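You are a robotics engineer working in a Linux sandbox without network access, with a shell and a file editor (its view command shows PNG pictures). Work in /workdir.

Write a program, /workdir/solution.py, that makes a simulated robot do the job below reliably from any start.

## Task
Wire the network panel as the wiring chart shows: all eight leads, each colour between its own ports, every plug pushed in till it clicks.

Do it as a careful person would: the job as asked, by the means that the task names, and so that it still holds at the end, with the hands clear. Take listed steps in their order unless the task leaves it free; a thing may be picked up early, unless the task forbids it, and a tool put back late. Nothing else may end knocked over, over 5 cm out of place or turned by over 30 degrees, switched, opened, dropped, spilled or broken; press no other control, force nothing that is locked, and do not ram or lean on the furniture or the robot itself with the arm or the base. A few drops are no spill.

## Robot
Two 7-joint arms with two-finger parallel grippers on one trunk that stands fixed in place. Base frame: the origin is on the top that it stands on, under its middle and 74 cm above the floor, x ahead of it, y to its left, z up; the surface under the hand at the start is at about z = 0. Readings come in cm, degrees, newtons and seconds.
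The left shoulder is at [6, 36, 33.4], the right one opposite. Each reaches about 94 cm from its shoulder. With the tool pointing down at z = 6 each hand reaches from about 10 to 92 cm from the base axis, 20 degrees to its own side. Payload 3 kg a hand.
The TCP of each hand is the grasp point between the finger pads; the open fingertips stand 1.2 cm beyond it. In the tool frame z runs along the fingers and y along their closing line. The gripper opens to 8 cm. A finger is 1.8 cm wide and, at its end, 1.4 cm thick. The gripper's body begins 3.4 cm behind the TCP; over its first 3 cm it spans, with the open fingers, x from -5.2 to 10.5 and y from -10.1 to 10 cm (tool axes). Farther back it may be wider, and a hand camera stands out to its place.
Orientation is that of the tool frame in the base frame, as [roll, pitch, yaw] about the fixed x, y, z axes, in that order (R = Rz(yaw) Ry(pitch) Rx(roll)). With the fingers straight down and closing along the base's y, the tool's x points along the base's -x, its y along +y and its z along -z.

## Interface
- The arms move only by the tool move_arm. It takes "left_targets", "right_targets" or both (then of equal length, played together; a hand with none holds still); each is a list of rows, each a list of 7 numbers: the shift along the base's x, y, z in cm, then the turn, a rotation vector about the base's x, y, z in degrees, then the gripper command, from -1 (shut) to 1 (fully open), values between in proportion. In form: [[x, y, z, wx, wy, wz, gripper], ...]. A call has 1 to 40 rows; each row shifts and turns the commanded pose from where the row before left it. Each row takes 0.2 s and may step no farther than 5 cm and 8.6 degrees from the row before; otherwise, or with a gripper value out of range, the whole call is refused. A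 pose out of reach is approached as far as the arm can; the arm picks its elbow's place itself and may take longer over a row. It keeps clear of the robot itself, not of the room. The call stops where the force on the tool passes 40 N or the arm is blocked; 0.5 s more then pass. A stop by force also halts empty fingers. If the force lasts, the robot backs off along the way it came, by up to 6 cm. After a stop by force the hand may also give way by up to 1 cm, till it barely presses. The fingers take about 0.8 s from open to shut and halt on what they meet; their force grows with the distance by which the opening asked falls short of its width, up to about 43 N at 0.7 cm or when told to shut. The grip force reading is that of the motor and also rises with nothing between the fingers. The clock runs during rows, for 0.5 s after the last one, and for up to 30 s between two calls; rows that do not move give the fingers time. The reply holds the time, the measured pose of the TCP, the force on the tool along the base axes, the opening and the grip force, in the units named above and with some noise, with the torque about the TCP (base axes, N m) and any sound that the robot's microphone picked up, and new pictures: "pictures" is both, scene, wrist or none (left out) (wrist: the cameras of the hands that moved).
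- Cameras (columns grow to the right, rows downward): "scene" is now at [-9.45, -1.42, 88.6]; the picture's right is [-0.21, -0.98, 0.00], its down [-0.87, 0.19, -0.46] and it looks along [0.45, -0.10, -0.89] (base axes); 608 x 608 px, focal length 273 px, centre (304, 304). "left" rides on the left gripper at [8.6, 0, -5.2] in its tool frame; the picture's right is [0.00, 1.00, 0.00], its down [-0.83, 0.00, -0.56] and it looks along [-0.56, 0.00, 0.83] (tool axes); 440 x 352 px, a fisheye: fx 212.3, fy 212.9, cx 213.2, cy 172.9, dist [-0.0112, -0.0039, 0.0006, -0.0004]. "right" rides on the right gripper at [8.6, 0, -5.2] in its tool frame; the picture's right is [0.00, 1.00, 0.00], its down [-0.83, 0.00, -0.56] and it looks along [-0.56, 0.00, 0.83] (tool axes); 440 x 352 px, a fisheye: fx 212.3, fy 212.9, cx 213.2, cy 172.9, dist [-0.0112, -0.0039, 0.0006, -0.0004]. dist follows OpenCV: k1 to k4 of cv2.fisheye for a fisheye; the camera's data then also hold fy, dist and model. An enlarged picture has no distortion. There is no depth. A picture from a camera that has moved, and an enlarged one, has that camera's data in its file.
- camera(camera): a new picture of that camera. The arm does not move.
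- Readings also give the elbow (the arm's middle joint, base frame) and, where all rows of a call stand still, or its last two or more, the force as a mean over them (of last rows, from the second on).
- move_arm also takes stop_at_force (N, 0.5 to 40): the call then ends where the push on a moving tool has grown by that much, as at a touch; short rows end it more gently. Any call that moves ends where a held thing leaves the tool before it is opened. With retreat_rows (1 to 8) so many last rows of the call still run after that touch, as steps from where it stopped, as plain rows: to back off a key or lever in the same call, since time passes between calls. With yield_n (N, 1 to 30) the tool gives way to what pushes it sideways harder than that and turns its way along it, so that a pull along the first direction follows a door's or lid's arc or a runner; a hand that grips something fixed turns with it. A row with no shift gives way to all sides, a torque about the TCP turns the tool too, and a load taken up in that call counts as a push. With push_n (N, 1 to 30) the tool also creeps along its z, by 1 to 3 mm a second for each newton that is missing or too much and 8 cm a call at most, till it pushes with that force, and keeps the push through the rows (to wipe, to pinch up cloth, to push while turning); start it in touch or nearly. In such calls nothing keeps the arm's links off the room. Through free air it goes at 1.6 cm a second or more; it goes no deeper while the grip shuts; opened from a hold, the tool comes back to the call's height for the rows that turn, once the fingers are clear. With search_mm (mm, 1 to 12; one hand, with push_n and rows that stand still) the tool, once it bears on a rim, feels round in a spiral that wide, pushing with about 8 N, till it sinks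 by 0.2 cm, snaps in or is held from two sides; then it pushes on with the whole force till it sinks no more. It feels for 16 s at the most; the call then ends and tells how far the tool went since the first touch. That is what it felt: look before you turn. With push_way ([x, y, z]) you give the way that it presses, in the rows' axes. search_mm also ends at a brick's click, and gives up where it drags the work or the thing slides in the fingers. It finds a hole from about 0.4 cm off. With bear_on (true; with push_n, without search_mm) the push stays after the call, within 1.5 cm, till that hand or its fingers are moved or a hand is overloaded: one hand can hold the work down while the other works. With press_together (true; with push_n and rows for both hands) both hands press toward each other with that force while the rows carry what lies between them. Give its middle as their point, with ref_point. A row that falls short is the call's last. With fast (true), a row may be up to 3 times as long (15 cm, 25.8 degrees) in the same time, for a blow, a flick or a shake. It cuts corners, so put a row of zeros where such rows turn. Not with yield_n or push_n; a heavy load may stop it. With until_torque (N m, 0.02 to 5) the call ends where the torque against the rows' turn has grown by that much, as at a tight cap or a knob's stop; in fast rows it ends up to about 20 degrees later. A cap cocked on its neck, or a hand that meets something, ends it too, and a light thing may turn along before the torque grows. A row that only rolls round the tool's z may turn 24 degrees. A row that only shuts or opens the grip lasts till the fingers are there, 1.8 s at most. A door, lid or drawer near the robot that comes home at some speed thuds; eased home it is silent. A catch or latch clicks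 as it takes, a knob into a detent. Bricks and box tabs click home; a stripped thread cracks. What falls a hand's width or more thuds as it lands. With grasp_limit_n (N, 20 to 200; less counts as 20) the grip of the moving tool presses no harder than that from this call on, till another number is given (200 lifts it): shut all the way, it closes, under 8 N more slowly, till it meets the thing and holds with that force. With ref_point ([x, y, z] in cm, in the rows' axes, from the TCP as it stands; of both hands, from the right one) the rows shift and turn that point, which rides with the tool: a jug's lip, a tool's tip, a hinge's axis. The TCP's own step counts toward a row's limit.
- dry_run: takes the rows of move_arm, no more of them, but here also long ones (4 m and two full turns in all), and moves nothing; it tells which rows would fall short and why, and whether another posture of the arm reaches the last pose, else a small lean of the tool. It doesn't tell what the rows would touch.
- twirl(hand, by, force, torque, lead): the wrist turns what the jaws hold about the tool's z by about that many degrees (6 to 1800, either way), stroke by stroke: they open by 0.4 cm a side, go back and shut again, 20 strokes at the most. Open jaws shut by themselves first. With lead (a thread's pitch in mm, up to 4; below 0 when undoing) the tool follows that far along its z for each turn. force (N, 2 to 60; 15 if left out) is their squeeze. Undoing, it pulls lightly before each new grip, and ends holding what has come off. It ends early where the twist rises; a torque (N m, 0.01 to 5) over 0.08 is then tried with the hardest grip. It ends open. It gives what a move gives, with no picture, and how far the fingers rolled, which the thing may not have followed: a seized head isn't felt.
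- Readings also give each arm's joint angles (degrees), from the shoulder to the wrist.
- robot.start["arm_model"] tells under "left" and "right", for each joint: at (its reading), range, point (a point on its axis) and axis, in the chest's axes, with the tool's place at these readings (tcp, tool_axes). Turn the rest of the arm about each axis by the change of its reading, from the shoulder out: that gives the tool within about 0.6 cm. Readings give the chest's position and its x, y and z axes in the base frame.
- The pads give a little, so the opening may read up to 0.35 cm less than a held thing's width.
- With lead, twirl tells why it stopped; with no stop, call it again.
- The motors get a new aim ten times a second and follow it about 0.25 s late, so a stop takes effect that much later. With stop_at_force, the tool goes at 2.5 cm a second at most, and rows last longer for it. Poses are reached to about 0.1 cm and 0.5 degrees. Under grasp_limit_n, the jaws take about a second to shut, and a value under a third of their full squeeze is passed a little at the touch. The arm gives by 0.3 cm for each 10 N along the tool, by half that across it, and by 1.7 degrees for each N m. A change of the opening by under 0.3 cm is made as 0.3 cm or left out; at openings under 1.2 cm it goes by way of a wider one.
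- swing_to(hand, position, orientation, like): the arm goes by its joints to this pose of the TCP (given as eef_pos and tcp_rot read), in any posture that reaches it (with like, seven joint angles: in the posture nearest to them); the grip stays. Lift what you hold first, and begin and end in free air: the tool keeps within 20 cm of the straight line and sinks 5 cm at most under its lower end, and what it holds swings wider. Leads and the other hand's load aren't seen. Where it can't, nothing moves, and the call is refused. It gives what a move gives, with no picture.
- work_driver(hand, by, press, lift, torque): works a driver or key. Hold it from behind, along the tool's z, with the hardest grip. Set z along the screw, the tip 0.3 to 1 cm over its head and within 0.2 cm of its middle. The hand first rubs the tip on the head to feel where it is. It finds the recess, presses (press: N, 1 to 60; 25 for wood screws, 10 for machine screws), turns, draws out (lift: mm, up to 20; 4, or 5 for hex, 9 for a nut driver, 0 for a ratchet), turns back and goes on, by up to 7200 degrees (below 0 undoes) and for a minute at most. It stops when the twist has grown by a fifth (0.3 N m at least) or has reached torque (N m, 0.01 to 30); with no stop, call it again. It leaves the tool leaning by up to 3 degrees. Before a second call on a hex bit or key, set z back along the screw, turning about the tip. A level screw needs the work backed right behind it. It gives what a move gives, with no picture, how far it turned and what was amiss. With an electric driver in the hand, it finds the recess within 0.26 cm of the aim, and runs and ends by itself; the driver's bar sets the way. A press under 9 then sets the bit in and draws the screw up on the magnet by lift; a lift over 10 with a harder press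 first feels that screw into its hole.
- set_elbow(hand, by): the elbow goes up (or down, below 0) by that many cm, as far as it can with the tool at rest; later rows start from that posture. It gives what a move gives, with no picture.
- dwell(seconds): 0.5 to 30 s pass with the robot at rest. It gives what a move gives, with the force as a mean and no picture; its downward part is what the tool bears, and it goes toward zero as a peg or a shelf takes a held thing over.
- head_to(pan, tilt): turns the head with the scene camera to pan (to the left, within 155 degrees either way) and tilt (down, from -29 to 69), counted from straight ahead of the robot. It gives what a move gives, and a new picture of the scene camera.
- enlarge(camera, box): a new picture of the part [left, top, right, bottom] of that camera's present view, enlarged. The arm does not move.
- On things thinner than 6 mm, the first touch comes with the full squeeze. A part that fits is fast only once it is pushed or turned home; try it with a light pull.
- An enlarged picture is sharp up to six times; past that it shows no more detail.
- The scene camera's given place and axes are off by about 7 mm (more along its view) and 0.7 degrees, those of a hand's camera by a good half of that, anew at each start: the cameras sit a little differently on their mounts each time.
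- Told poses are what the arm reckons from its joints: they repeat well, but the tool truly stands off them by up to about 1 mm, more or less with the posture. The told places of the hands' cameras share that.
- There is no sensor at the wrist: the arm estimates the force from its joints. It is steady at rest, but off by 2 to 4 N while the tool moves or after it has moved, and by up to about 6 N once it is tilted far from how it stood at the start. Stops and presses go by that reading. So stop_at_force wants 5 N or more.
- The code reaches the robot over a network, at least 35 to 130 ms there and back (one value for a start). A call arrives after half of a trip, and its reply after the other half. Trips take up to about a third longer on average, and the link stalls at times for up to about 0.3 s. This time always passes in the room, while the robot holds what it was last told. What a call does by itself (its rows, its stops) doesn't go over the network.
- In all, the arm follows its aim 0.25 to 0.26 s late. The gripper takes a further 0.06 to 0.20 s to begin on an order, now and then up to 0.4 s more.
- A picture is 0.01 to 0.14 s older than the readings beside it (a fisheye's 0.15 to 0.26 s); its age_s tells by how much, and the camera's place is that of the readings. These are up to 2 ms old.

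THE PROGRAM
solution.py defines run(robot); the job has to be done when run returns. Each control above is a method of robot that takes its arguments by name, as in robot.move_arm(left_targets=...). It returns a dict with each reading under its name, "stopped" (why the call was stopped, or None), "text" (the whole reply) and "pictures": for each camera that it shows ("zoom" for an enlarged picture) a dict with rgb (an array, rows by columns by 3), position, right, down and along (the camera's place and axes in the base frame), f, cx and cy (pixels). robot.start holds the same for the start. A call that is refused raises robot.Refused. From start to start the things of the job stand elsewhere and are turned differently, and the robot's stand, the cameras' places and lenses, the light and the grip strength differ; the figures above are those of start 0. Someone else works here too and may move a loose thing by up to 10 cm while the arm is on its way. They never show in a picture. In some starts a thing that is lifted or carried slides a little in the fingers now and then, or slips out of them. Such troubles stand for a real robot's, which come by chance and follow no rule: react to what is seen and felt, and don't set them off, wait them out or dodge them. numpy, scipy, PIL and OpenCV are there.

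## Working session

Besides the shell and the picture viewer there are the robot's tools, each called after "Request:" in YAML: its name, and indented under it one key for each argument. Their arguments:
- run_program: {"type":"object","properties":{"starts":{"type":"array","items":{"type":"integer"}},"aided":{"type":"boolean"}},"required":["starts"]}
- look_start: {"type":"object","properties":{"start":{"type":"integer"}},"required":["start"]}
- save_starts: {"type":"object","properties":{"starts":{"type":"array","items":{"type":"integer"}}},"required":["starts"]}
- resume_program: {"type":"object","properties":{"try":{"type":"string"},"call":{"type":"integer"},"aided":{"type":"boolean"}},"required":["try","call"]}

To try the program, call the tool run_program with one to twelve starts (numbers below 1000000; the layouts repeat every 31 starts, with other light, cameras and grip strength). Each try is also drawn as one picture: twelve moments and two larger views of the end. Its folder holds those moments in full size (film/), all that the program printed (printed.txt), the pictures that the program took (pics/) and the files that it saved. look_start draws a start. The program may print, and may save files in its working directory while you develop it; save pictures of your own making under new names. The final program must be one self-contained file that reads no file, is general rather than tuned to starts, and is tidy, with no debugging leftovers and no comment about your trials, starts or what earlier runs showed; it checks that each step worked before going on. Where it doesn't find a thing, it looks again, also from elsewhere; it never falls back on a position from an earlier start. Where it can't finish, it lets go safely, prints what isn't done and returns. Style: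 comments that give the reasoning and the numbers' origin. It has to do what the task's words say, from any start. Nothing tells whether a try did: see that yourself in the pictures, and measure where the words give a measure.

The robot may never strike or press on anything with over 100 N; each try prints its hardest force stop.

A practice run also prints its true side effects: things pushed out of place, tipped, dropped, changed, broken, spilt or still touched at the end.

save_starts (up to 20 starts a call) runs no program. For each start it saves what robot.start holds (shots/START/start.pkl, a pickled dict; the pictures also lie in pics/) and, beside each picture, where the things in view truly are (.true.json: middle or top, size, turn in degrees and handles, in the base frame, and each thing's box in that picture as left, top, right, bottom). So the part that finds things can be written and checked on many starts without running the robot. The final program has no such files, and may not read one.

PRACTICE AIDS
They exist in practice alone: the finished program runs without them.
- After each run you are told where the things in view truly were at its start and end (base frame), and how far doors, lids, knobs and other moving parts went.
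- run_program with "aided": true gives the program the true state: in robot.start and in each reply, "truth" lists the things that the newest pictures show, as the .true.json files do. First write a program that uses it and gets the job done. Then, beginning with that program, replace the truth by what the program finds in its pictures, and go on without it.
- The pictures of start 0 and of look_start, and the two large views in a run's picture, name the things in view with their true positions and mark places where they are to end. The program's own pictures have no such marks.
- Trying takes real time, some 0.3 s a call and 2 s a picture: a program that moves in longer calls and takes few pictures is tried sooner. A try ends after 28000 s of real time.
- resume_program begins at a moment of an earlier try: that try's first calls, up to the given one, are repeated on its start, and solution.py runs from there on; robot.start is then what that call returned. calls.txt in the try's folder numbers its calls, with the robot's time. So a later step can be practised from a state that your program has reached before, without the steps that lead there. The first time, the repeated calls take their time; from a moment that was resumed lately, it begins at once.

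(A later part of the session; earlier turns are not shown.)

Request:
run_program:
  starts: [33,34,36,38]

```text
start 33: the program ran to its end; ended at 2627 s after 1811 calls; force stops 3, the hardest at 40 N; side effects: none; picture: runs/021_start33/film.png
truly, at the start (base frame, cm): yellow network lead middle [38.0, 16.5, 0.2]; yellow network plug middle [25.6, 17.4, 0.7], turned -94.0 degrees; yellow network plug middle [50.3, 15.6, 0.7], turned -94.0 degrees; white usb lead middle [37.1, 21.2, 0.2]; white usb plug middle [24.8, 21.9, 0.5], turned -93.0 degrees; white usb plug middle [49.2, 20.5, 0.5], turned -93.0 degrees; black power lead middle [44.4, 24.4, 0.2]; black power plug middle [32.3, 25.9, 0.6], turned -97.0 degrees; black power plug middle [56.5, 22.8, 0.6], turned -97.0 degrees; black power lead middle [33.1, 31.7, 0.2]; black power plug middle [20.8, 31.9, 0.6], turned -91.0 degrees; black power plug middle [45.2, 31.4, 0.6], turned -91.0 degrees; blue network lead middle [31.6, -31.0, 0.3]; blue network plug middle [19.6, -28.1, 0.7], turned -103.0 degrees; blue network plug middle [43.7, -33.8, 0.7], turned -103.0 degrees; green network lead middle [32.3, -36.4, 0.2]
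truly, at the end (base frame, cm): yellow network lead middle [36.3, 1.9, 8.1]; yellow network plug middle [32.6, -4.9, 4.5], turned 87.0 degrees; yellow network plug middle [44.0, 8.0, 4.5], turned -91.0 degrees; white usb lead middle [29.9, 3.2, 9.8]; white usb plug middle [32.6, -1.5, 4.7], turned 88.0 degrees; white usb plug middle [32.8, 6.5, 4.7], turned -91.0 degrees; black power lead middle [36.3, -15.3, 9.5]; black power plug middle [32.2, -21.2, 4.7], turned 93.0 degrees; black power plug middle [43.6, -10.3, 4.7], turned -104.0 degrees; black power lead middle [42.4, 1.4, 11.0]; black power plug middle [43.8, -3.2, 4.7], turned 87.0 degrees; black power plug middle [43.9, 4.1, 4.7], turned -101.0 degrees; blue network lead middle [36.5, -18.6, 9.0]; blue network plug middle [32.4, -11.7, 4.5], turned 90.0 degrees; blue network plug middle [43.4, -25.0, 4.5], turned -91.0 degrees; green network lead middle [30.4, -20.6, 10.8]
ll
[2281s c1554] swing left
[2281s c1554]  holds {'right': ('power', True)}
[2294s c1558]  laid out
[2301s c1560] swing right
[2308s c1568]  gripped right power lean 0 [ 53.3 -49.3   1.6] moved [0.1 0. ] 1.03 [(0.8, 0.0)]
black lead: no plug was seen hanging still
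[2332s c1588]  holds {'right': ('power', False)}
[2344s c1592]  laid out
[2350s c1594] swing right
[2350s c1595] == SUPPLY D left power -1
[2350s c1595] == DOORBELL POWER right power -1
[2358s c1603]  gripped right power lean 0 [ 46.3 -45.6   1.6] moved [-0. -0.] 1.06 [(0.87, 0.0)]
black lead: no plug was seen hanging still
[2388s c1629]  holds {'right': ('power', False)}
black lead: no plug was seen hanging still
[2408s c1652]  holds {'right': ('power', False)}
black lead: no plug was seen hanging still
[2436s c1681]  holds {'right': ('power', False)}
[2448s c1685]  laid out
[2456s c1687] swing right
[2465s c1695]  gripped right power lean 0 [ 53.6 -41.1   1.6] moved [0.1 0. ] 1.06 [(0.85, 0.0)]
black lead: no plug was seen hanging still
[2488s c1715]  holds {'right': ('power', False)}
black lead: no plug was seen hanging still
[2503s c1732]  holds {'right': ('power', False)}
black lead: no plug was seen hanging still
[2518s c1749]  holds {'right': ('power', False)}
[2531s c1753]  laid out
[2539s c1755] swing right
[2548s c1763]  gripped right power lean 0 [ 51.  -50.8   1.6] moved [-0.4  0.3] 1.03 [(0.88, 0.0)]
[2566s c1778]  hang left [-3.5 -1.2 17.6] ax[-28.  -6.] hd99 [0.59] [0.59]
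[2572s c1781]   shut 1.1 side -1
[2576s c1783]   grip left [ 0.27 -0.01 -1.95] 0.75
[2585s c1787]   text: right hand out of reach, approached as far as the arm can: row 3 (row 3: the arm would meet the other arm; short by 1.2 cm and 2.0 degrees)
[2585s c1787] short right [46.4 13.9 31.5] [-0.3 -0.6 -1.1] [ 1.  0. -2.] [21.4, 17.0, 31.1, 104.1, -4.4, 58.0, -52.8]
black lead: a hand fell short of its aim
[2591s c1790]  holds {'left': ('power', True)}
[2601s c1800]   text: right hand out of reach, approached as far as the arm can: row 1 (row 1: the arm would meet the other arm; short by 3.2 cm and 0.0 degrees)
[2601s c1800] short right [43.8 14.7 33. ] [ 2.6 -0.9 -1.5] [ 0.  0. -0.] [10.3, 20.9, 44.8, 101.0, -11.7, 61.4, -49.6]
black lead: a hand fell short of its aim
[2609s c1804] swing right
[2609s c1804]  holds {'left': ('power', True)}
[2620s c1808]  laid out
[2627s c1810] swing left
not plugged in: SUPPLY D, DOORBELL POWER
[2627s c1811] wall 6046 {'move_arm': 4724, 'enlarge': 821, 'swing_to': 171, 'dwell': 131}

start 34: the program ran to its end; ended at 1936 s after 1295 calls; force stops 1, the hardest at 40 N; side effects: none; picture: runs/021_start34/film.png
truly, at the start (base frame, cm): yellow network lead middle [35.7, 11.7, 0.3]; yellow network plug middle [23.3, 11.7, 0.7], turned -91.0 degrees; yellow network plug middle [48.1, 11.6, 0.7], turned -90.0 degrees; white usb lead middle [25.3, 12.5, 0.2]; white usb plug middle [13.6, 8.9, 0.5], turned -73.0 degrees; white usb plug middle [36.9, 16.0, 0.5], turned -73.0 degrees; black power lead middle [46.2, 22.0, 0.2]; black power plug middle [33.9, 21.1, 0.6], turned -86.0 degrees; black power plug middle [58.3, 22.8, 0.6], turned -86.0 degrees; black power lead middle [33.5, 24.8, 0.2]; black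 power plug middle [21.6, 21.8, 0.6], turned -76.0 degrees; black power plug middle [45.3, 27.7, 0.6], turned -76.0 degrees; blue network lead middle [36.5, -37.1, 0.5]; blue network plug middle [24.5, -37.3, 0.7], turned -84.0 degrees; blue network plug middle [48.6, -37.9, 0.7], turned -95.0 degrees; green network lead middle [40.3, -40.8, 0.5]
truly, at the end (base frame, cm): yellow network lead middle [36.4, -2.6, 8.9]; yellow network plug middle [42.9, 4.2, 4.5], turned 94.0 degrees; yellow network plug middle [32.5, -9.5, 4.5], turned -87.0 degrees; white usb lead middle [30.5, -1.4, 10.9]; white usb plug middle [32.3, -6.2, 4.7], turned 93.0 degrees; white usb plug middle [31.8, 1.8, 4.7], turned -85.0 degrees; black power lead middle [37.4, -20.0, 7.8]; black power plug middle [33.6, -25.8, 4.7], turned 171.0 degrees; black power plug middle [44.1, -14.0, 4.8], turned -95.0 degrees; black power lead middle [43.0, -21.1, 9.4]; black power plug middle [44.2, -17.7, 4.7], turned -154.0 degrees; black power plug middle [44.7, -24.9, 4.7], turned -130.0 degrees; blue network lead middle [38.4, -23.0, 7.5]; blue network plug middle [33.0, -16.4, 4.5], turned 95.0 degrees; blue network plug middle [45.0, -28.7, 4.5], turned 94.0 degrees; green network lead middle [31.7, -25.3, 10.8]
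.06 -0.08] depth 0.35 [-0.1  3.3 -0.2] 
[1772s c1198]    press 20 search off [-0.05 -0.14] depth 0.39 [ 0.1  3.1 -0.2] 
[1775s c1199]    press 28  off [-0.05 -0.15] depth 0.44 [-0.3  4.   0.1] 
[1776s c1201]   grip right [ 0.61 -0.   -1.5 ] 0.73
black lead: the plug sits badly in the fingers
[1778s c1203]  holds {'left': ('power', True), 'right': ('power', False)}
[1805s c1228]  hang right [ 1.3  3.  14.3] ax[-12.  34.] hd-91 [0.35, 0.44, 0.44] [0.44]
[1811s c1231]   shut 1.1 side 1
[1814s c1233]   grip right [ 0.01 -0.1  -1.87] 0.7
[1818s c1236]   grip right [-0.07 -0.01 -1.85] 0.75
[1822s c1238]    press 20  off [-0.05 -0.08] depth 0.28 [ 0.2  0.3 -0.1] 
[1839s c1239]    press 20 search off [-0.29 -0.14] depth 0.4 [-0.3  0.3  2. ] 
[1841s c1240]    press 28  off [-0.78 -0.16] depth 0.97 [0.2 0.5 1.8] 
[1843s c1242]   grip right [ 0.67 -0.06 -1.63] 0.66
[1847s c1244]    press 20  off [-0.02 -0.06] depth 0.92 [-0.8  3.7  0.3] 
[1849s c1245]    press 28  off [-0.09 -0.09] depth 1.07 [-0.6  4.4  0.6] 
[1851s c1247]   grip right [-0.33 -0.02 -2.41] 0.62
[1854s c1249]    press 20  off [ 0.18 -0.04] depth 1.67 [-0.8 -1.3 -0.7] 
[1856s c1250]    press 28  off [ 0.11 -0.04] depth 1.86 [-0.5 -0.9 -0.8] 
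[1858s c1252]   grip right [ 0.57 -0.04 -1.94] 0.65
[1862s c1254]    press 20  off [-0.1  -0.04] depth 1.39 [ 0.   6.2 -0.2] 
[1865s c1255]    press 28  off [-0.1  -0.04] depth 1.39 [ 0.1  6.3 -0.1] 
[1866s c1257]   grip right [-0.35 -0.03 -2.5 ] 0.64
[1870s c1259]    press 20  off [ 0.2  -0.06] depth 1.83 [-1.  -4.3 -0. ] 
[1872s c1260]    press 28  off [ 0.21 -0.07] depth 1.87 [-1.  -4.   0.1] 
black lead: the plug did not click into DOORBELL POWER
[1876s c1263]  holds {'left': ('power', True), 'right': ('power', False)}
[1888s c1272]  hang right [ 1.6  2.1 13.6] ax[-3.  9.] hd-101 [0.48, 0.5] [0.5]
[1894s c1275]   shut 1.12 side 1
[1896s c1277]   grip right [-0.23 -0.07 -1.91] 0.78
[1900s c1280]   grip right [-0.29 -0.03 -1.85] 0.82
[1904s c1282]    press 20  off [-0.01 -0.08] depth 0.09 [-0.1 -0.5 -0.1] 
[1908s c1283]    press 20 search off [-0.09  0.15] depth 0.95 [-0.3 -0.5 -0. ] SNAP
[1918s c1286] swing right
[1921s c1288]   grip left [ 0.27 -0.   -1.97] 0.82
[1924s c1290]    press 20  off [-0.21  0.02] depth 0.45 [ 0.8 -0.2  0.2] 
[1927s c1291]    press 28  off [-0.19  0.04] depth 0.9 [ 0.9 -0.5  0.2] SNAP
[1936s c1294] swing left
not plugged in: MODEM POWER, SUPPLY A
[1936s c1295] wall 4738 {'move_arm': 3823, 'enlarge': 540, 'swing_to': 134, 'dwell': 118}

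start 36: the program ran to its end; ended at 1586 s after 1023 calls; force stops 0; side effects: np blue lead a on the floor; np blue lead b on the floor; picture: runs/021_start36/film.png
truly, at the start (base frame, cm): yellow network lead middle [36.3, 29.9, 0.6]; yellow network plug middle [24.1, 32.0, 0.7], turned -99.0 degrees; yellow network plug middle [48.6, 28.1, 0.7], turned -99.0 degrees; white usb lead middle [45.1, 32.4, 0.2]; white usb plug middle [33.1, 30.5, 0.5], turned -81.0 degrees; white usb plug middle [57.2, 34.3, 0.5], turned -81.0 degrees; black power lead middle [32.1, 37.8, 0.7]; black power plug middle [20.5, 33.7, 0.6], turned 107.0 degrees; black power plug middle [42.8, 43.3, 0.6], turned 122.0 degrees; black power lead middle [35.2, 42.3, 0.2]; black power plug middle [23.1, 44.4, 0.6], turned -97.0 degrees; black power plug middle [47.2, 39.6, 0.6], turned -104.0 degrees; blue network lead middle [42.9, -23.7, 0.2]; blue network plug middle [30.5, -24.0, 0.7], turned -89.0 degrees; blue network plug middle [55.2, -23.4, 0.7], turned -89.0 degrees; green network lead middle [32.6, -26.3, 0.2]
truly, at the end (base frame, cm): yellow network lead middle [36.6, 12.0, 9.1]; yellow network plug middle [33.1, 4.9, 4.5], turned 96.0 degrees; yellow network plug middle [42.8, 19.1, 4.5], turned -83.0 degrees; white usb lead middle [30.1, 12.9, 10.6]; white usb plug middle [32.7, 8.2, 4.7], turned 95.0 degrees; white usb plug middle [31.8, 16.2, 4.7], turned -84.0 degrees; black power lead middle [40.5, 11.5, 9.9]; black power plug middle [43.9, 8.1, 4.7], turned -99.0 degrees; black power plug middle [43.1, 15.3, 4.7], turned 126.0 degrees; black power lead middle [38.7, -5.1, 9.7]; black power plug middle [34.8, -11.3, 4.7], turned 170.0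 degrees; black power plug middle [44.8, 0.9, 4.7], turned -115.0 degrees; blue network lead middle [39.0, 62.3, -72.5]; blue network plug middle [44.7, 50.9, -73.2], turned -81.0 degrees; green network lead middle [32.3, -10.6, 10.7]; green network plug middle [34.2, -5.3, 4.6], turned 98.0 degrees
 8 (left hand): the arm was blocked (arm near the other arm); the commanded pose is now the meas
[1420s c930]   text: 
[1420s c930] short left [44. 34. 18.] [0.1 0.5 1.9] [-1.  0.  0.] [48.7, -24.6, -55.5, 158.0, -6.1, 38.0, -89.0]
[1420s c930] short right [44.  23.5 34. ] [ 0.  -0.3 -1.9] [ 9. -0. -0.] [45.7, 34.1, 17.9, 71.7, -13.2, 81.0, -26.0]
black lead: stopped in row 8 (left hand): the arm was blocked (arm near the other arm); the commanded pose is now the measured one
[1422s c932]  holds {'left': ('power', False), 'right': ('power', True)}
[1433s c941]  hang left [-0.3 -0.8 13.5] ax[-5. -2.] hd95 [0.47, 0.5] [0.5]
[1439s c944]   shut 1.13 side -1
[1441s c946]   grip left [ 0.05 -0.07 -1.71] 0.8
[1446s c949]   grip left [-0.11 -0.09 -1.72] 0.8
[1450s c951]    press 20  off [-0.09  0.04] depth 0.6 [-0.2 -0.   0.2] 
[1452s c952]    press 28  off [-0.08  0.04] depth 0.98 [ 0.3 -0.7  0.1] SNAP
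[1460s c955] swing left
[1464s c957]   grip right [ 0.27 -0.01 -1.93] 0.8
[1468s c959]    press 20  off [-0.08  0.01] depth 0.93 [ 0.1 -0.2 -0.3] SNAP
[1477s c962] swing right
[1477s c963] == SUPPLY D left power 7
[1477s c963] == DOORBELL POWER right power -49
[1487s c971]  gripped right power lean 0 [ 52.9 -42.1   1.5] moved [-0.9 -0. ] 1.08 [(0.85, 0.0), (0.36, 0.0)]
[1505s c982]  hang left [ 1.6 -0.9 15. ] ax[ 1. -6.] hd85 [0.31, 0.44, 0.42] [0.42]
[1511s c985]   shut 1.1 side -1
[1513s c987]   grip left [ 0.37 -0.08 -2.03] 0.77
[1519s c991]   text: right hand out of reach, approached as far as the arm can: row 1 (row 1: the arm would meet the other arm; short by 0.9 cm and 2.0 degrees)
[1519s c991] short right [46.5 21.3 31.5] [-1.9 -4.  -7. ] [  7.   1. -13.] [-84.3, -28.2, 131.8, 106.3, 38.1, 50.3, -65.8]
black lead: a hand fell short of its aim
[1531s c995] swing right
[1531s c995]  holds {'left': ('power', True)}
[1541s c1002]  hang right [-0.4  0.4 13.2] ax[-4. 15.] hd-78 [0.48, 0.52] [0.52]
[1548s c1005]   shut 1.1 side -1
[1550s c1007]   grip right [ 0.13  0.07 -1.91] 0.8
[1554s c1010]   grip right [ 0.23  0.04 -1.9 ] 0.84
[1558s c1012]    press 20  off [-0.17 -0.03] depth 0.91 [-0.  -0.2 -0.2] SNAP
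[1569s c1015] swing right
[1573s c1017]   grip left [ 0.15 -0.05 -2.  ] 0.8
[1577s c1019]    press 20  off [-0.15 -0.  ] depth 0.56 [-0.3 -0.5 -0.2] 
[1579s c1020]    press 28  off [-0.14  0.02] depth 0.96 [-0.3 -0.5 -0.3] SNAP
not plugged in: DOORBELL LAN, ROUTER LAN 1
[1586s c1023] wall 3661 {'move_arm': 2907, 'enlarge': 420, 'swing_to': 125, 'dwell': 93}

start 38: the program ran to its end; ended at 2882 s after 1809 calls; force stops 1, the hardest at 40 N; side effects: np yellow lead a does not stay where it was left; picture: runs/021_start38/film.png
truly, at the start (base frame, cm): yellow network lead middle [39.2, 11.6, 0.2]; yellow network plug middle [26.8, 11.8, 0.7], turned -91.0 degrees; yellow network plug middle [51.6, 11.4, 0.7], turned -91.0 degrees; white usb lead middle [30.5, 16.3, 0.2]; white usb plug middle [18.4, 15.2, 0.5], turned -84.0 degrees; white usb plug middle [42.7, 17.5, 0.5], turned -84.0 degrees; black power lead middle [31.7, 22.1, 0.2]; black power plug middle [19.4, 22.8, 0.6], turned -93.0 degrees; black power plug middle [43.8, 21.4, 0.6], turned -93.0 degrees; black power lead middle [38.8, 26.8, 0.2]; black power plug middle [26.6, 28.2, 0.6], turned -97.0 degrees; black power plug middle [50.9, 25.3, 0.6], turned -97.0 degrees; blue network lead middle [34.8, -38.3, 0.2]; blue network plug middle [22.4, -38.7, 0.7], turned -88.0 degrees; blue network plug middle [47.1, -37.8, 0.7], turned -88.0 degrees; green network lead middle [46.8, -39.6, 0.2]
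truly, at the end (base frame, cm): yellow network lead middle [43.0, 20.6, 2.0]; yellow network plug middle [50.6, 16.1, 0.7], turned -43.0 degrees; yellow network plug middle [35.8, 24.5, 0.9], turned -150.0 degrees; white usb lead middle [46.4, 9.3, 4.7]; white usb plug middle [48.7, 10.9, 0.5], turned 137.0 degrees; white usb plug middle [46.3, 1.6, 1.5], turned 95.0 degrees; black power lead middle [43.5, 21.4, 2.2]; black power plug middle [38.7, 30.2, 1.1], turned -170.0 degrees; black power plug middle [53.3, 19.3, 0.9], turned 141.0 degrees; black power lead middle [40.4, -2.5, 10.9]; black power plug middle [42.3, -7.7, 4.7], turned 53.0 degrees; black power plug middle [41.4, -0.3, 4.7], turned -118.0 degrees; blue network lead middle [37.4, -23.2, 9.1]; blue network plug middle [32.1, -17.6, 4.5], turned 97.0 degrees; blue network plug middle [44.6, -29.3, 4.5], turned -84.0 degrees; green network lead middle [30.1, -26.7, 9.6]
ack lead: stopped in row 13 (right hand): the force on the tool passed its limit at 40 N (the readings are from after the stop); the commanded pose is now the measured one
[2695s c1657]  holds {}
black lead: no part of the lead lies where it can be gripped
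[2697s c1661]  holds {}
[2697s c1662] == SUPPLY D left power 62
[2697s c1662] == DOORBELL POWER right power -48
black lead: it does not lie where it seemed to
[2706s c1670]  holds {}
[2715s c1677] STOP stopped in row 2 (left hand): the force on the tool changed by as much as was asked; the commanded pose now li
[2715s c1677]   text: 
[2715s c1677] short left [32.4 22.7  1.6] [0.1 0.  1.2] [ 0. -0.  0.] [-70.2, -34.2, 120.9, 161.3, 91.3, 28.7, -95.6]
black lead: the fingers came down on something
[2723s c1681] swing left
[2723s c1681]  holds {}
black lead: no part of the lead lies where it can be gripped
[2725s c1685]  holds {}
black lead: it does not lie where it seemed to
[2734s c1693]  holds {}
[2742s c1700] STOP stopped in row 2 (left hand): the force on the tool changed by as much as was asked; the commanded pose now li
[2742s c1700]   text: 
[2742s c1700] short left [32.4 22.8  1.6] [0.1 0.1 1.2] [ 0. -0.  0.] [-70.9, -33.8, 121.2, 161.3, 90.9, 28.3, -95.7]
black lead: the fingers came down on something
[2750s c1704] swing left
[2750s c1704]  holds {}
black lead: no part of the lead lies where it can be gripped
[2752s c1708]  holds {}
[2761s c1716]  gripped left power lean 0 [53.4 19.8  1.6] moved [-0.1 -0.2] 1.06 [(0.65, 0.0)]
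[2788s c1741]  hang right [-3.6  1.3 17.2] ax[-9. 35.] hd-76 [0.25, 0.29, 0.31] [0.31]
[2795s c1744]   shut 1.06 side 1
[2797s c1746]   grip right [ 0.25  0.03 -3.03] 0.76
black lead: the plug sits badly in the fingers
[2799s c1748]  holds {'left': ('power', False), 'right': ('power', False)}
[2818s c1769]  hang left [-1.4 -1.8 12.6] ax[ -2. -32.] hd93 [0.23, 0.3, 0.44, 0.47] [0.47]
[2825s c1772]   shut 1.1 side -1
[2827s c1774]   grip left [ 0.45 -0.05 -2.14] 0.76
[2843s c1791]  hang right [-1.1  0.4 14.4] ax[-11.  34.] hd-76 [0.29, 0.33] [0.33]
[2850s c1794]   shut 1.01 side 1
[2853s c1796]   grip right [ 0.57 -0.02 -3.29] 0.69
black lead: the plug sits badly in the fingers
[2855s c1798]  holds {'left': ('power', True), 'right': ('power', False)}
[2875s c1806]  laid out
[2882s c1808] swing left
not plugged in: MODEM LAN, SUPPLY D, DOORBELL POWER, THERMOSTAT USB, ROUTER USB, ROUTER WAN
[2882s c1809] wall 6716 {'move_arm': 5420, 'enlarge': 733, 'swing_to': 191, 'dwell': 179}
```

```bash
cd /workdir
grep -v -e swing -e "  text: $" runs/021_start33/printed.txt | cut -c1-170 | head -150
```

```text
[25s c15] calib left True [-0.17 -0.09  0.1   0.03 -0.05  0.02] [32.58 -8.46  3.37] [1.   1.04 0.96] [3.0, -21.2, -23.4, 141.1, -9.9, 58.8, -103.9]
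[43s c26] calib right True [ 0.06  0.01 -0.44 -0.4  -0.06  0.07] [32.56 -8.39  3.38] [1.05 1.03 0.93] [-10.7, -19.6, -10.6, 141.0, -3.9, 58.5, -108.3]
[43s c28] chart [23.   1.5 -3.4] -0.9 -0.9 stage [44.  21.5  0. ]
[43s c28] == THERMOSTAT USB left usb -1
[43s c28] == ROUTER USB right usb -1
[54s c36]  gripped left usb lean 0 [49.5 20.4  1.6] moved [-0.  0.] 1.48 [(0.99, 0.03)]
[69s c45]  hang right [-0.2 -0.9 13.3] ax[-1.  2.] hd-95 [0.43, 0.81] [0.81, 0.38, 0.41, 0.38, 0.37, 0.31]
[75s c48]   shut 1.52 side 1
[77s c50]   grip right [ 0.13 -0.03 -2.11] 0.72
[80s c51] STOP stopped in row 6 (left hand): the arm was blocked (arm near the other arm); the commanded pose is now the meas
[80s c51] short left [44.  26.5 18. ] [0.  1.3 5.2] [-3.  0. -0.] [147.9, 23.7, -141.0, 154.2, 43.4, 52.4, -115.2]
[80s c51] short right [44. 16. 34.] [-0.1 -0.9 -5.2] [23.  0. -0.] [24.2, 16.2, 30.3, 108.4, -3.7, 50.9, -34.8]
white lead: stopped in row 6 (left hand): the arm was blocked (arm near the other arm); the commanded pose is now the measured one
[81s c53]  holds {'left': ('usb', False), 'right': ('usb', True)}
[83s c54]   text: right hand out of reach, approached as far as the arm can: row 6 (row 6: the arm would meet the other arm; short by 1.2 cm and 5.0 degrees)
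[83s c54] short left [44.  26.5 18. ] [-0.   0.8  3.2] [-2.  0. -0.] [147.0, 21.2, -137.7, 155.2, 44.2, 48.0, -114.9]
[83s c54] short right [44. 16. 34.] [ 0.1 -0.9 -4.4] [19. -0.  0.] [26.0, 17.3, 29.4, 104.7, -7.1, 56.7, -32.3]
white lead: a hand fell short of its aim
[84s c56]  holds {'left': ('usb', False), 'right': ('usb', True)}
[86s c57]   text: right hand out of reach, approached as far as the arm can: row 6 (row 6: the arm would meet the other arm; short by 1.4 cm and 6.0 degrees)
[86s c57] short left [44.  26.5 18. ] [0.  0.8 3.2] [-2. -0.  0.] [144.5, 21.9, -135.0, 155.0, 45.3, 48.2, -115.3]
[86s c57] short right [44. 16. 34.] [ 0.  -0.8 -4.6] [20. -0. -0.] [25.9, 17.3, 29.4, 105.1, -6.6, 55.9, -32.4]
white lead: a hand fell short of its aim
[88s c59]  holds {'left': ('usb', False), 'right': ('usb', True)}
[90s c60]   text: right hand out of reach, approached as far as the arm can: row 6 (row 6: the arm would meet the other arm; short by 1.3 cm and 6.0 degrees)
[90s c60] short left [44.  26.5 18. ] [0.  0.8 3.1] [-2. -0. -0.] [145.3, 21.6, -135.8, 155.1, 44.9, 48.0, -115.5]
[90s c60] short right [44. 16. 34.] [-0.1 -0.8 -4.5] [20.  0.  0.] [25.8, 17.3, 29.5, 104.7, -6.5, 56.6, -32.8]
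white lead: a hand fell short of its aim
[91s c62]  holds {'left': ('usb', False), 'right': ('usb', True)}
[93s c63]   text: right hand out of reach, approached as far as the arm can: row 6 (row 6: the arm would meet the other arm; short by 1.3 cm and 6.0 degrees)
[93s c63] short left [44.  26.5 18. ] [0.  0.8 3.3] [-2. -0. -0.] [143.1, 22.8, -133.6, 155.0, 46.3, 49.0, -116.3]
[93s c63] short right [44. 16. 34.] [ 0.  -0.9 -4.4] [20. -0. -0.] [25.9, 17.1, 29.3, 105.0, -7.0, 56.2, -32.3]
white lead: a hand fell short of its aim
[94s c65]  holds {'left': ('usb', False), 'right': ('usb', True)}
[96s c66]   text: left hand out of reach, approached as far as the arm can: row 6 (row 6: the arm would meet the other arm; short by 0.8 cm and 1.0 degrees) | right hand 
[96s c66] short left [44.  26.5 18. ] [-0.  1.  4.] [-3.  0.  0.] [136.0, 26.9, -127.9, 154.1, 50.3, 54.2, -119.4]
[96s c66] short right [44. 16. 34.] [ 0.  -0.8 -4.5] [20.  0.  0.] [25.9, 17.3, 29.4, 104.8, -6.7, 56.3, -32.6]
white lead: a hand fell short of its aim
[98s c68]  holds {'left': ('usb', False), 'right': ('usb', True)}
[100s c69]   text: left hand out of reach, approached as far as the arm can: row 6 (row 6: the arm would meet the other arm; short by 0.7 cm and 0.0 degrees) | right hand
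[100s c69] short left [44.  26.5 18. ] [-0.   1.   3.9] [-2.  0.  0.] [138.4, 25.8, -129.9, 154.4, 48.8, 52.7, -118.1]
[100s c69] short right [44. 16. 34.] [ 0.  -0.8 -4.5] [20. -0. -0.] [26.0, 17.3, 29.3, 104.8, -6.9, 56.4, -32.2]
white lead: a hand fell short of its aim
[101s c71]  holds {'left': ('usb', False), 'right': ('usb', True)}
[104s c72]   text: right hand out of reach, approached as far as the arm can: row 6 (row 6: the arm would meet the other arm; short by 1.4 cm and 6.0 degrees)
[104s c72] short left [44.  26.5 18. ] [-0.   0.8  3.2] [-2.  0. -0.] [161.1, 18.1, -151.7, 155.9, 37.5, 44.2, -109.9]
[104s c72] short right [44. 16. 34.] [-0.  -0.8 -4.6] [20. -0.  0.] [25.8, 17.1, 29.5, 105.3, -6.5, 55.6, -32.7]
white lead: a hand fell short of its aim
[105s c74]  holds {'left': ('usb', False), 'right': ('usb', True)}
[107s c75] STOP stopped in row 7 (left hand): the arm was blocked (arm near the other arm); the commanded pose is now the meas
[107s c75] short left [44.  26.5 18. ] [0.1 1.4 5.1] [-3. -0. -0.] [148.2, 23.7, -141.1, 154.5, 43.5, 51.5, -115.2]
[107s c75] short right [44. 16. 34.] [-0.1 -0.9 -5.1] [23.  0.  0.] [24.5, 16.4, 30.1, 107.7, -4.1, 52.0, -34.7]
white lead: stopped in row 7 (left hand): the arm was blocked (arm near the other arm); the commanded pose is now the measured one
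[108s c77]  holds {'left': ('usb', False), 'right': ('usb', True)}
[110s c78] STOP stopped in row 7 (left hand): the arm was blocked (arm near the other arm); the commanded pose is now the meas
[110s c78] short left [44.  26.5 18. ] [0.  1.3 5.1] [-3.  0. -0.] [145.3, 24.4, -138.4, 154.2, 44.8, 53.0, -116.0]
[110s c78] short right [44. 16. 34.] [-0.  -0.9 -5.1] [23.  0.  0.] [24.6, 16.4, 29.9, 107.7, -4.3, 52.0, -34.5]
white lead: stopped in row 7 (left hand): the arm was blocked (arm near the other arm); the commanded pose is now the measured one
[112s c80]  holds {'left': ('usb', False), 'right': ('usb', True)}
[121s c84] heard: thud
[126s c86] == THERMOSTAT USB left usb -1
[126s c86] == ROUTER USB right usb -1
[135s c94]  gripped left usb lean 0 [42.2 22.1  1.6] moved [-0.3 -0.2] 1.56 [(1.0, 0.0), (0.39, 0.24)]
[160s c115]  hang right [ 0.   1.1 17.6] ax[15. 29.] hd-122 [0.65] [0.44, 0.24, 0.65, 0.15, 0.14, 0.17]
[171s c119]   shut 1.52 side 1
[174s c121]   grip right [ 0.27 -0.02 -2.37] 0.76
[185s c130]  hang left [-0.2 -0.9 13.6] ax[-4. -2.] hd84 [0.32, 0.32] [0.32, 0.23, 0.28, 0.23, 0.31, 0.18]
[192s c133]   shut 1.48 side 1
[194s c135]   grip left [ 1.19 -0.07 -3.03] 0.73
white lead: the plug sits badly in the fingers
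[196s c137]  holds {'right': ('usb', True), 'left': ('usb', False)}
[206s c146]  hang left [ 0.1 -1.7 12.3] ax[ -2. -23.] hd73 [0.27, 0.61] [0.61, 0.21, 0.58, 0.15, 0.56, 0.18]
[213s c149]   shut 1.56 side 1
[215s c151]   grip left [-0.11 -0.03 -1.61] 0.83
[220s c154]   grip left [-0.17 -0.1  -1.65] 0.78
[224s c156]    press 20  off [ 0.1  -0.01] depth 0.91 [ 0.1 -0.1  0.2] SNAP
[236s c161]   grip right [ 0.27 -0.07 -2.26] 0.76
[240s c163]    press 20  off [ 0.19 -0.03] depth 0.78 [ 0.3 -0.4  0.1] SNAP
[247s c166] == ROUTER LAN 2 left lan -1
[247s c166] == LOCK HUB LAN right lan -1
[256s c174]  gripped right lan lean 0 [ 44.1 -38.4   1.6] moved [-0.6  0.2] 1.41 [(0.94, 0.0)]
[256s c175] no reach <genexpr> {'right': [36.0, -37.0, 42.0]}
[269s c184]  hang left [-0.2 -0.  13.4] ax[-2. -4.] hd96 [0.28, 0.6] [0.6, 0.36, 0.31, 0.26, 0.3, 0.36]
[275s c187]   shut 1.44 side -1
[277s c189]   grip left [ 0.21 -0.03 -2.3 ] 0.81
[287s c196]  hang right [-0.4  0.4 13.1] ax[-2.  8.] hd-173 [0.59] [0.44, 0.49, 0.29, 0.29, 0.35, 0.59]
[299s c200]   shut 1.44 side 1
[304s c202]   grip right [ 0.65 -0.03 -2.6 ] 0.71
[310s c205]   grip right [ 0.77 -0.11 -2.59] 0.69
[314s c207]    press 20  off [-0.05 -0.03] depth 0.16 [ 0.7 -1.   0.2] 
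[318s c208]    press 20 search off [-0.36  0.1 ] depth 0.74 [ 1.5 -0.7  0.1] 
[320s c209]    press 28  off [-0.36  0.09] depth 0.77 [ 1.3 -1.5  0.1] 
[322s c211]   grip right [ 0.35 -0.08 -2.46] 0.75
[326s c213]    press 20  off [-0.1  -0.01] depth 0.69 [-0.2  2.5  0.1] 
[328s c214]    press 28  off [-0.11  0.  ] depth 0.84 [-0.2  2.5  0.1] 
[330s c216]   grip right [ 0.51 -0.07 -2.56] 0.76
[334s c218]    press 20  off [0.   0.01] depth 0.21 [-0.3 -3.7 -0.4] 
[342s c219]    press 20 search off [-0.17 -0.  ] depth 0.66 [-0.9 -4.   0.3] 
[344s c220]    press 28  off [-0.17 -0.  ] depth 0.69 [-1.1 -4.8  0.2] 
[346s c222]   grip right [ 0.47 -0.09 -2.56] 0.77
[350s c224]    press 20  off [-0.28  0.06] depth 1.38 [ 0.1  5.9 -0.1] SNAP
[365s c229]   grip left [ 0.07 -0.09 -2.27] 0.82
[369s c231]    press 20  off [-0.05 -0.03] depth 1.23 [-0.2 -0.1  0.1] SNAP
[376s c234] == MODEM LAN left lan -1
[376s c234] == ROUTER WAN right lan -1
[386s c242]  gripped left lan lean -25 [50.  15.4  1.6] moved [-0.2 -0.2] 1.41 [(0.98, 0.0)]
[400s c251]  hang right [-0.1 -0.1 13.1] ax[-2.  3.] hd-95 [0.49, 0.66] [0.66, 0.29, 0.25, 0.29, 0.29, 0.41]
[406s c254]   shut 1.44 side 1
[408s c256]   grip right [ 0.25 -0.03 -2.04] 0.8
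[418s c263]  hang left [-0.4 -0.5 13.1] ax[ -2. -14.] hd82 [0.73] [0.73, 0.37, 0.43, 0.4, 0.41, 0.41]
[424s c266]   shut 1.44 side 1
[426s c268]   grip left [-0.01 -0.05 -1.88] 0.85
[431s c271]   grip right [ 0.35 -0.07 -2.01] 0.83
[435s c273]    press 20  off [-0.08 -0.03] depth 1.31 [ 0.4 -0.3  1. ] SNAP
[445s c277]   grip left [-0.07 -0.12 -1.94] 0.84
[449s c279]    press 20  off [-0.08  0.03] depth 1.3 [-0.1  0.  -0.1] SNAP
[458s c283] == ROUTER LAN 1 left lan -1
[458s c283] == DOORBELL LAN right lan -1
[467s c291]  gripped right lan lean 0 [ 43.5 -33.8   1.6] moved [-0.4  0.1] 1.41 [(0.69, 0.01)]
[467s c292] no reach <genexpr> {'right': [36.0, -31.0, 42.0]}
[484s c305]  hang left [ 1.   0.1 13.4] ax[ 0. -4.] hd93 [0.26, 0.47, 0.58, 0.58] [0.58, 0.25, 0.27, 0.25, 0.27, 0.35]
[490s c308]   shut 1.44 side -1
[491s c310]   grip left [ 0.21 -0.02 -1.97] 0.83
[501s c317]  hang right [-0.3  0.4 13.5] ax[-1.  8.] hd-172 [0.58] [0.54, 0.53, 0.32, 0.34, 0.35, 0.58]
[514s c321]   shut 1.41 side 1
[518s c323]   grip right [ 0.63 -0.06 -2.57] 0.72
[524s c326]   grip left [ 0.03 -0.11 -2.01] 0.84
[528s c328]    press 20  off [ 0.04 -0.02] depth 1.29 [-0.1 -0.1 -0.1] SNAP
[539s c332]   grip right [ 0.53 -0.08 -2.57] 0.76
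[543s c334]    press 20  off [ 0.01 -0.04] depth 0.61 [-0.9 -1.  -0.5] 
[546s c335]    press 28  off [0.01 0.  ] depth 0.71 [-0.9 -0.8 -0.4] 
[547s c337]   grip right [ 0.53 -0.06 -2.55] 0.79
[551s c339]    press 20  off [-0.09  0.  ] depth 0.76 [ 0.4  0.7 -0.1] 
[553s c340]    press 28  off [-0.09  0.01] depth 0.77 [ 0.8  0.5 -0.1] 
[555s c342]   grip right [ 0.53 -0.07 -2.53] 0.78
[559s c344]    press 20  off [ 0.03 -0.  ] depth 0.59 [-0.  -4.1 -0.2] 
[561s c345]    press 28  off [0.02 0.01] depth 0.65 [-0.  -4.1 -0.3] 
[563s c347]   grip right [ 0.55 -0.06 -2.56] 0.78
[567s c349]    press 20  off [-0.22  0.03] depth 1.37 [ 0.4  6.1 -0. ] SNAP
[578s c353] == SUPPLY B left power -1
[578s c353] == ROUTER POWER right power -1
[587s c361]  gripped right power lean 0 [ 55.  -50.5   1.6] moved [ 0. -0.] 1.03 [(0.87, 0.0)]
[606s c372]  hang left [ 0.4 -0.3 13.1] ax[-0. -3.] hd91 [0.13, 0.38, 0.42] [0.42]
[612s c375]   shut 1.1 side -1
[614s c377]   grip left [ 0.03 -0.03 -1.86] 0.78
[620s c381]   text: right hand out of reach, approached as far as the arm can: row 1 (row 1: the arm would meet the other arm; short by 0.6 cm and 1.0 degrees)
[620s c381] short right [46.4 13.9 31.5] [-1.7 -3.8 -6.8] [  7.   1. -13.] [-83.5, -17.0, 129.8, 118.9, 31.3, 45.4, -67.9]
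black lead: a hand fell short of its aim
[632s c385]  holds {'left': ('power', True)}
[642s c392]  hang right [-0.4  0.2 13. ] ax[-2.  7.] hd-63 [0.28, 0.39] [0.39]
```

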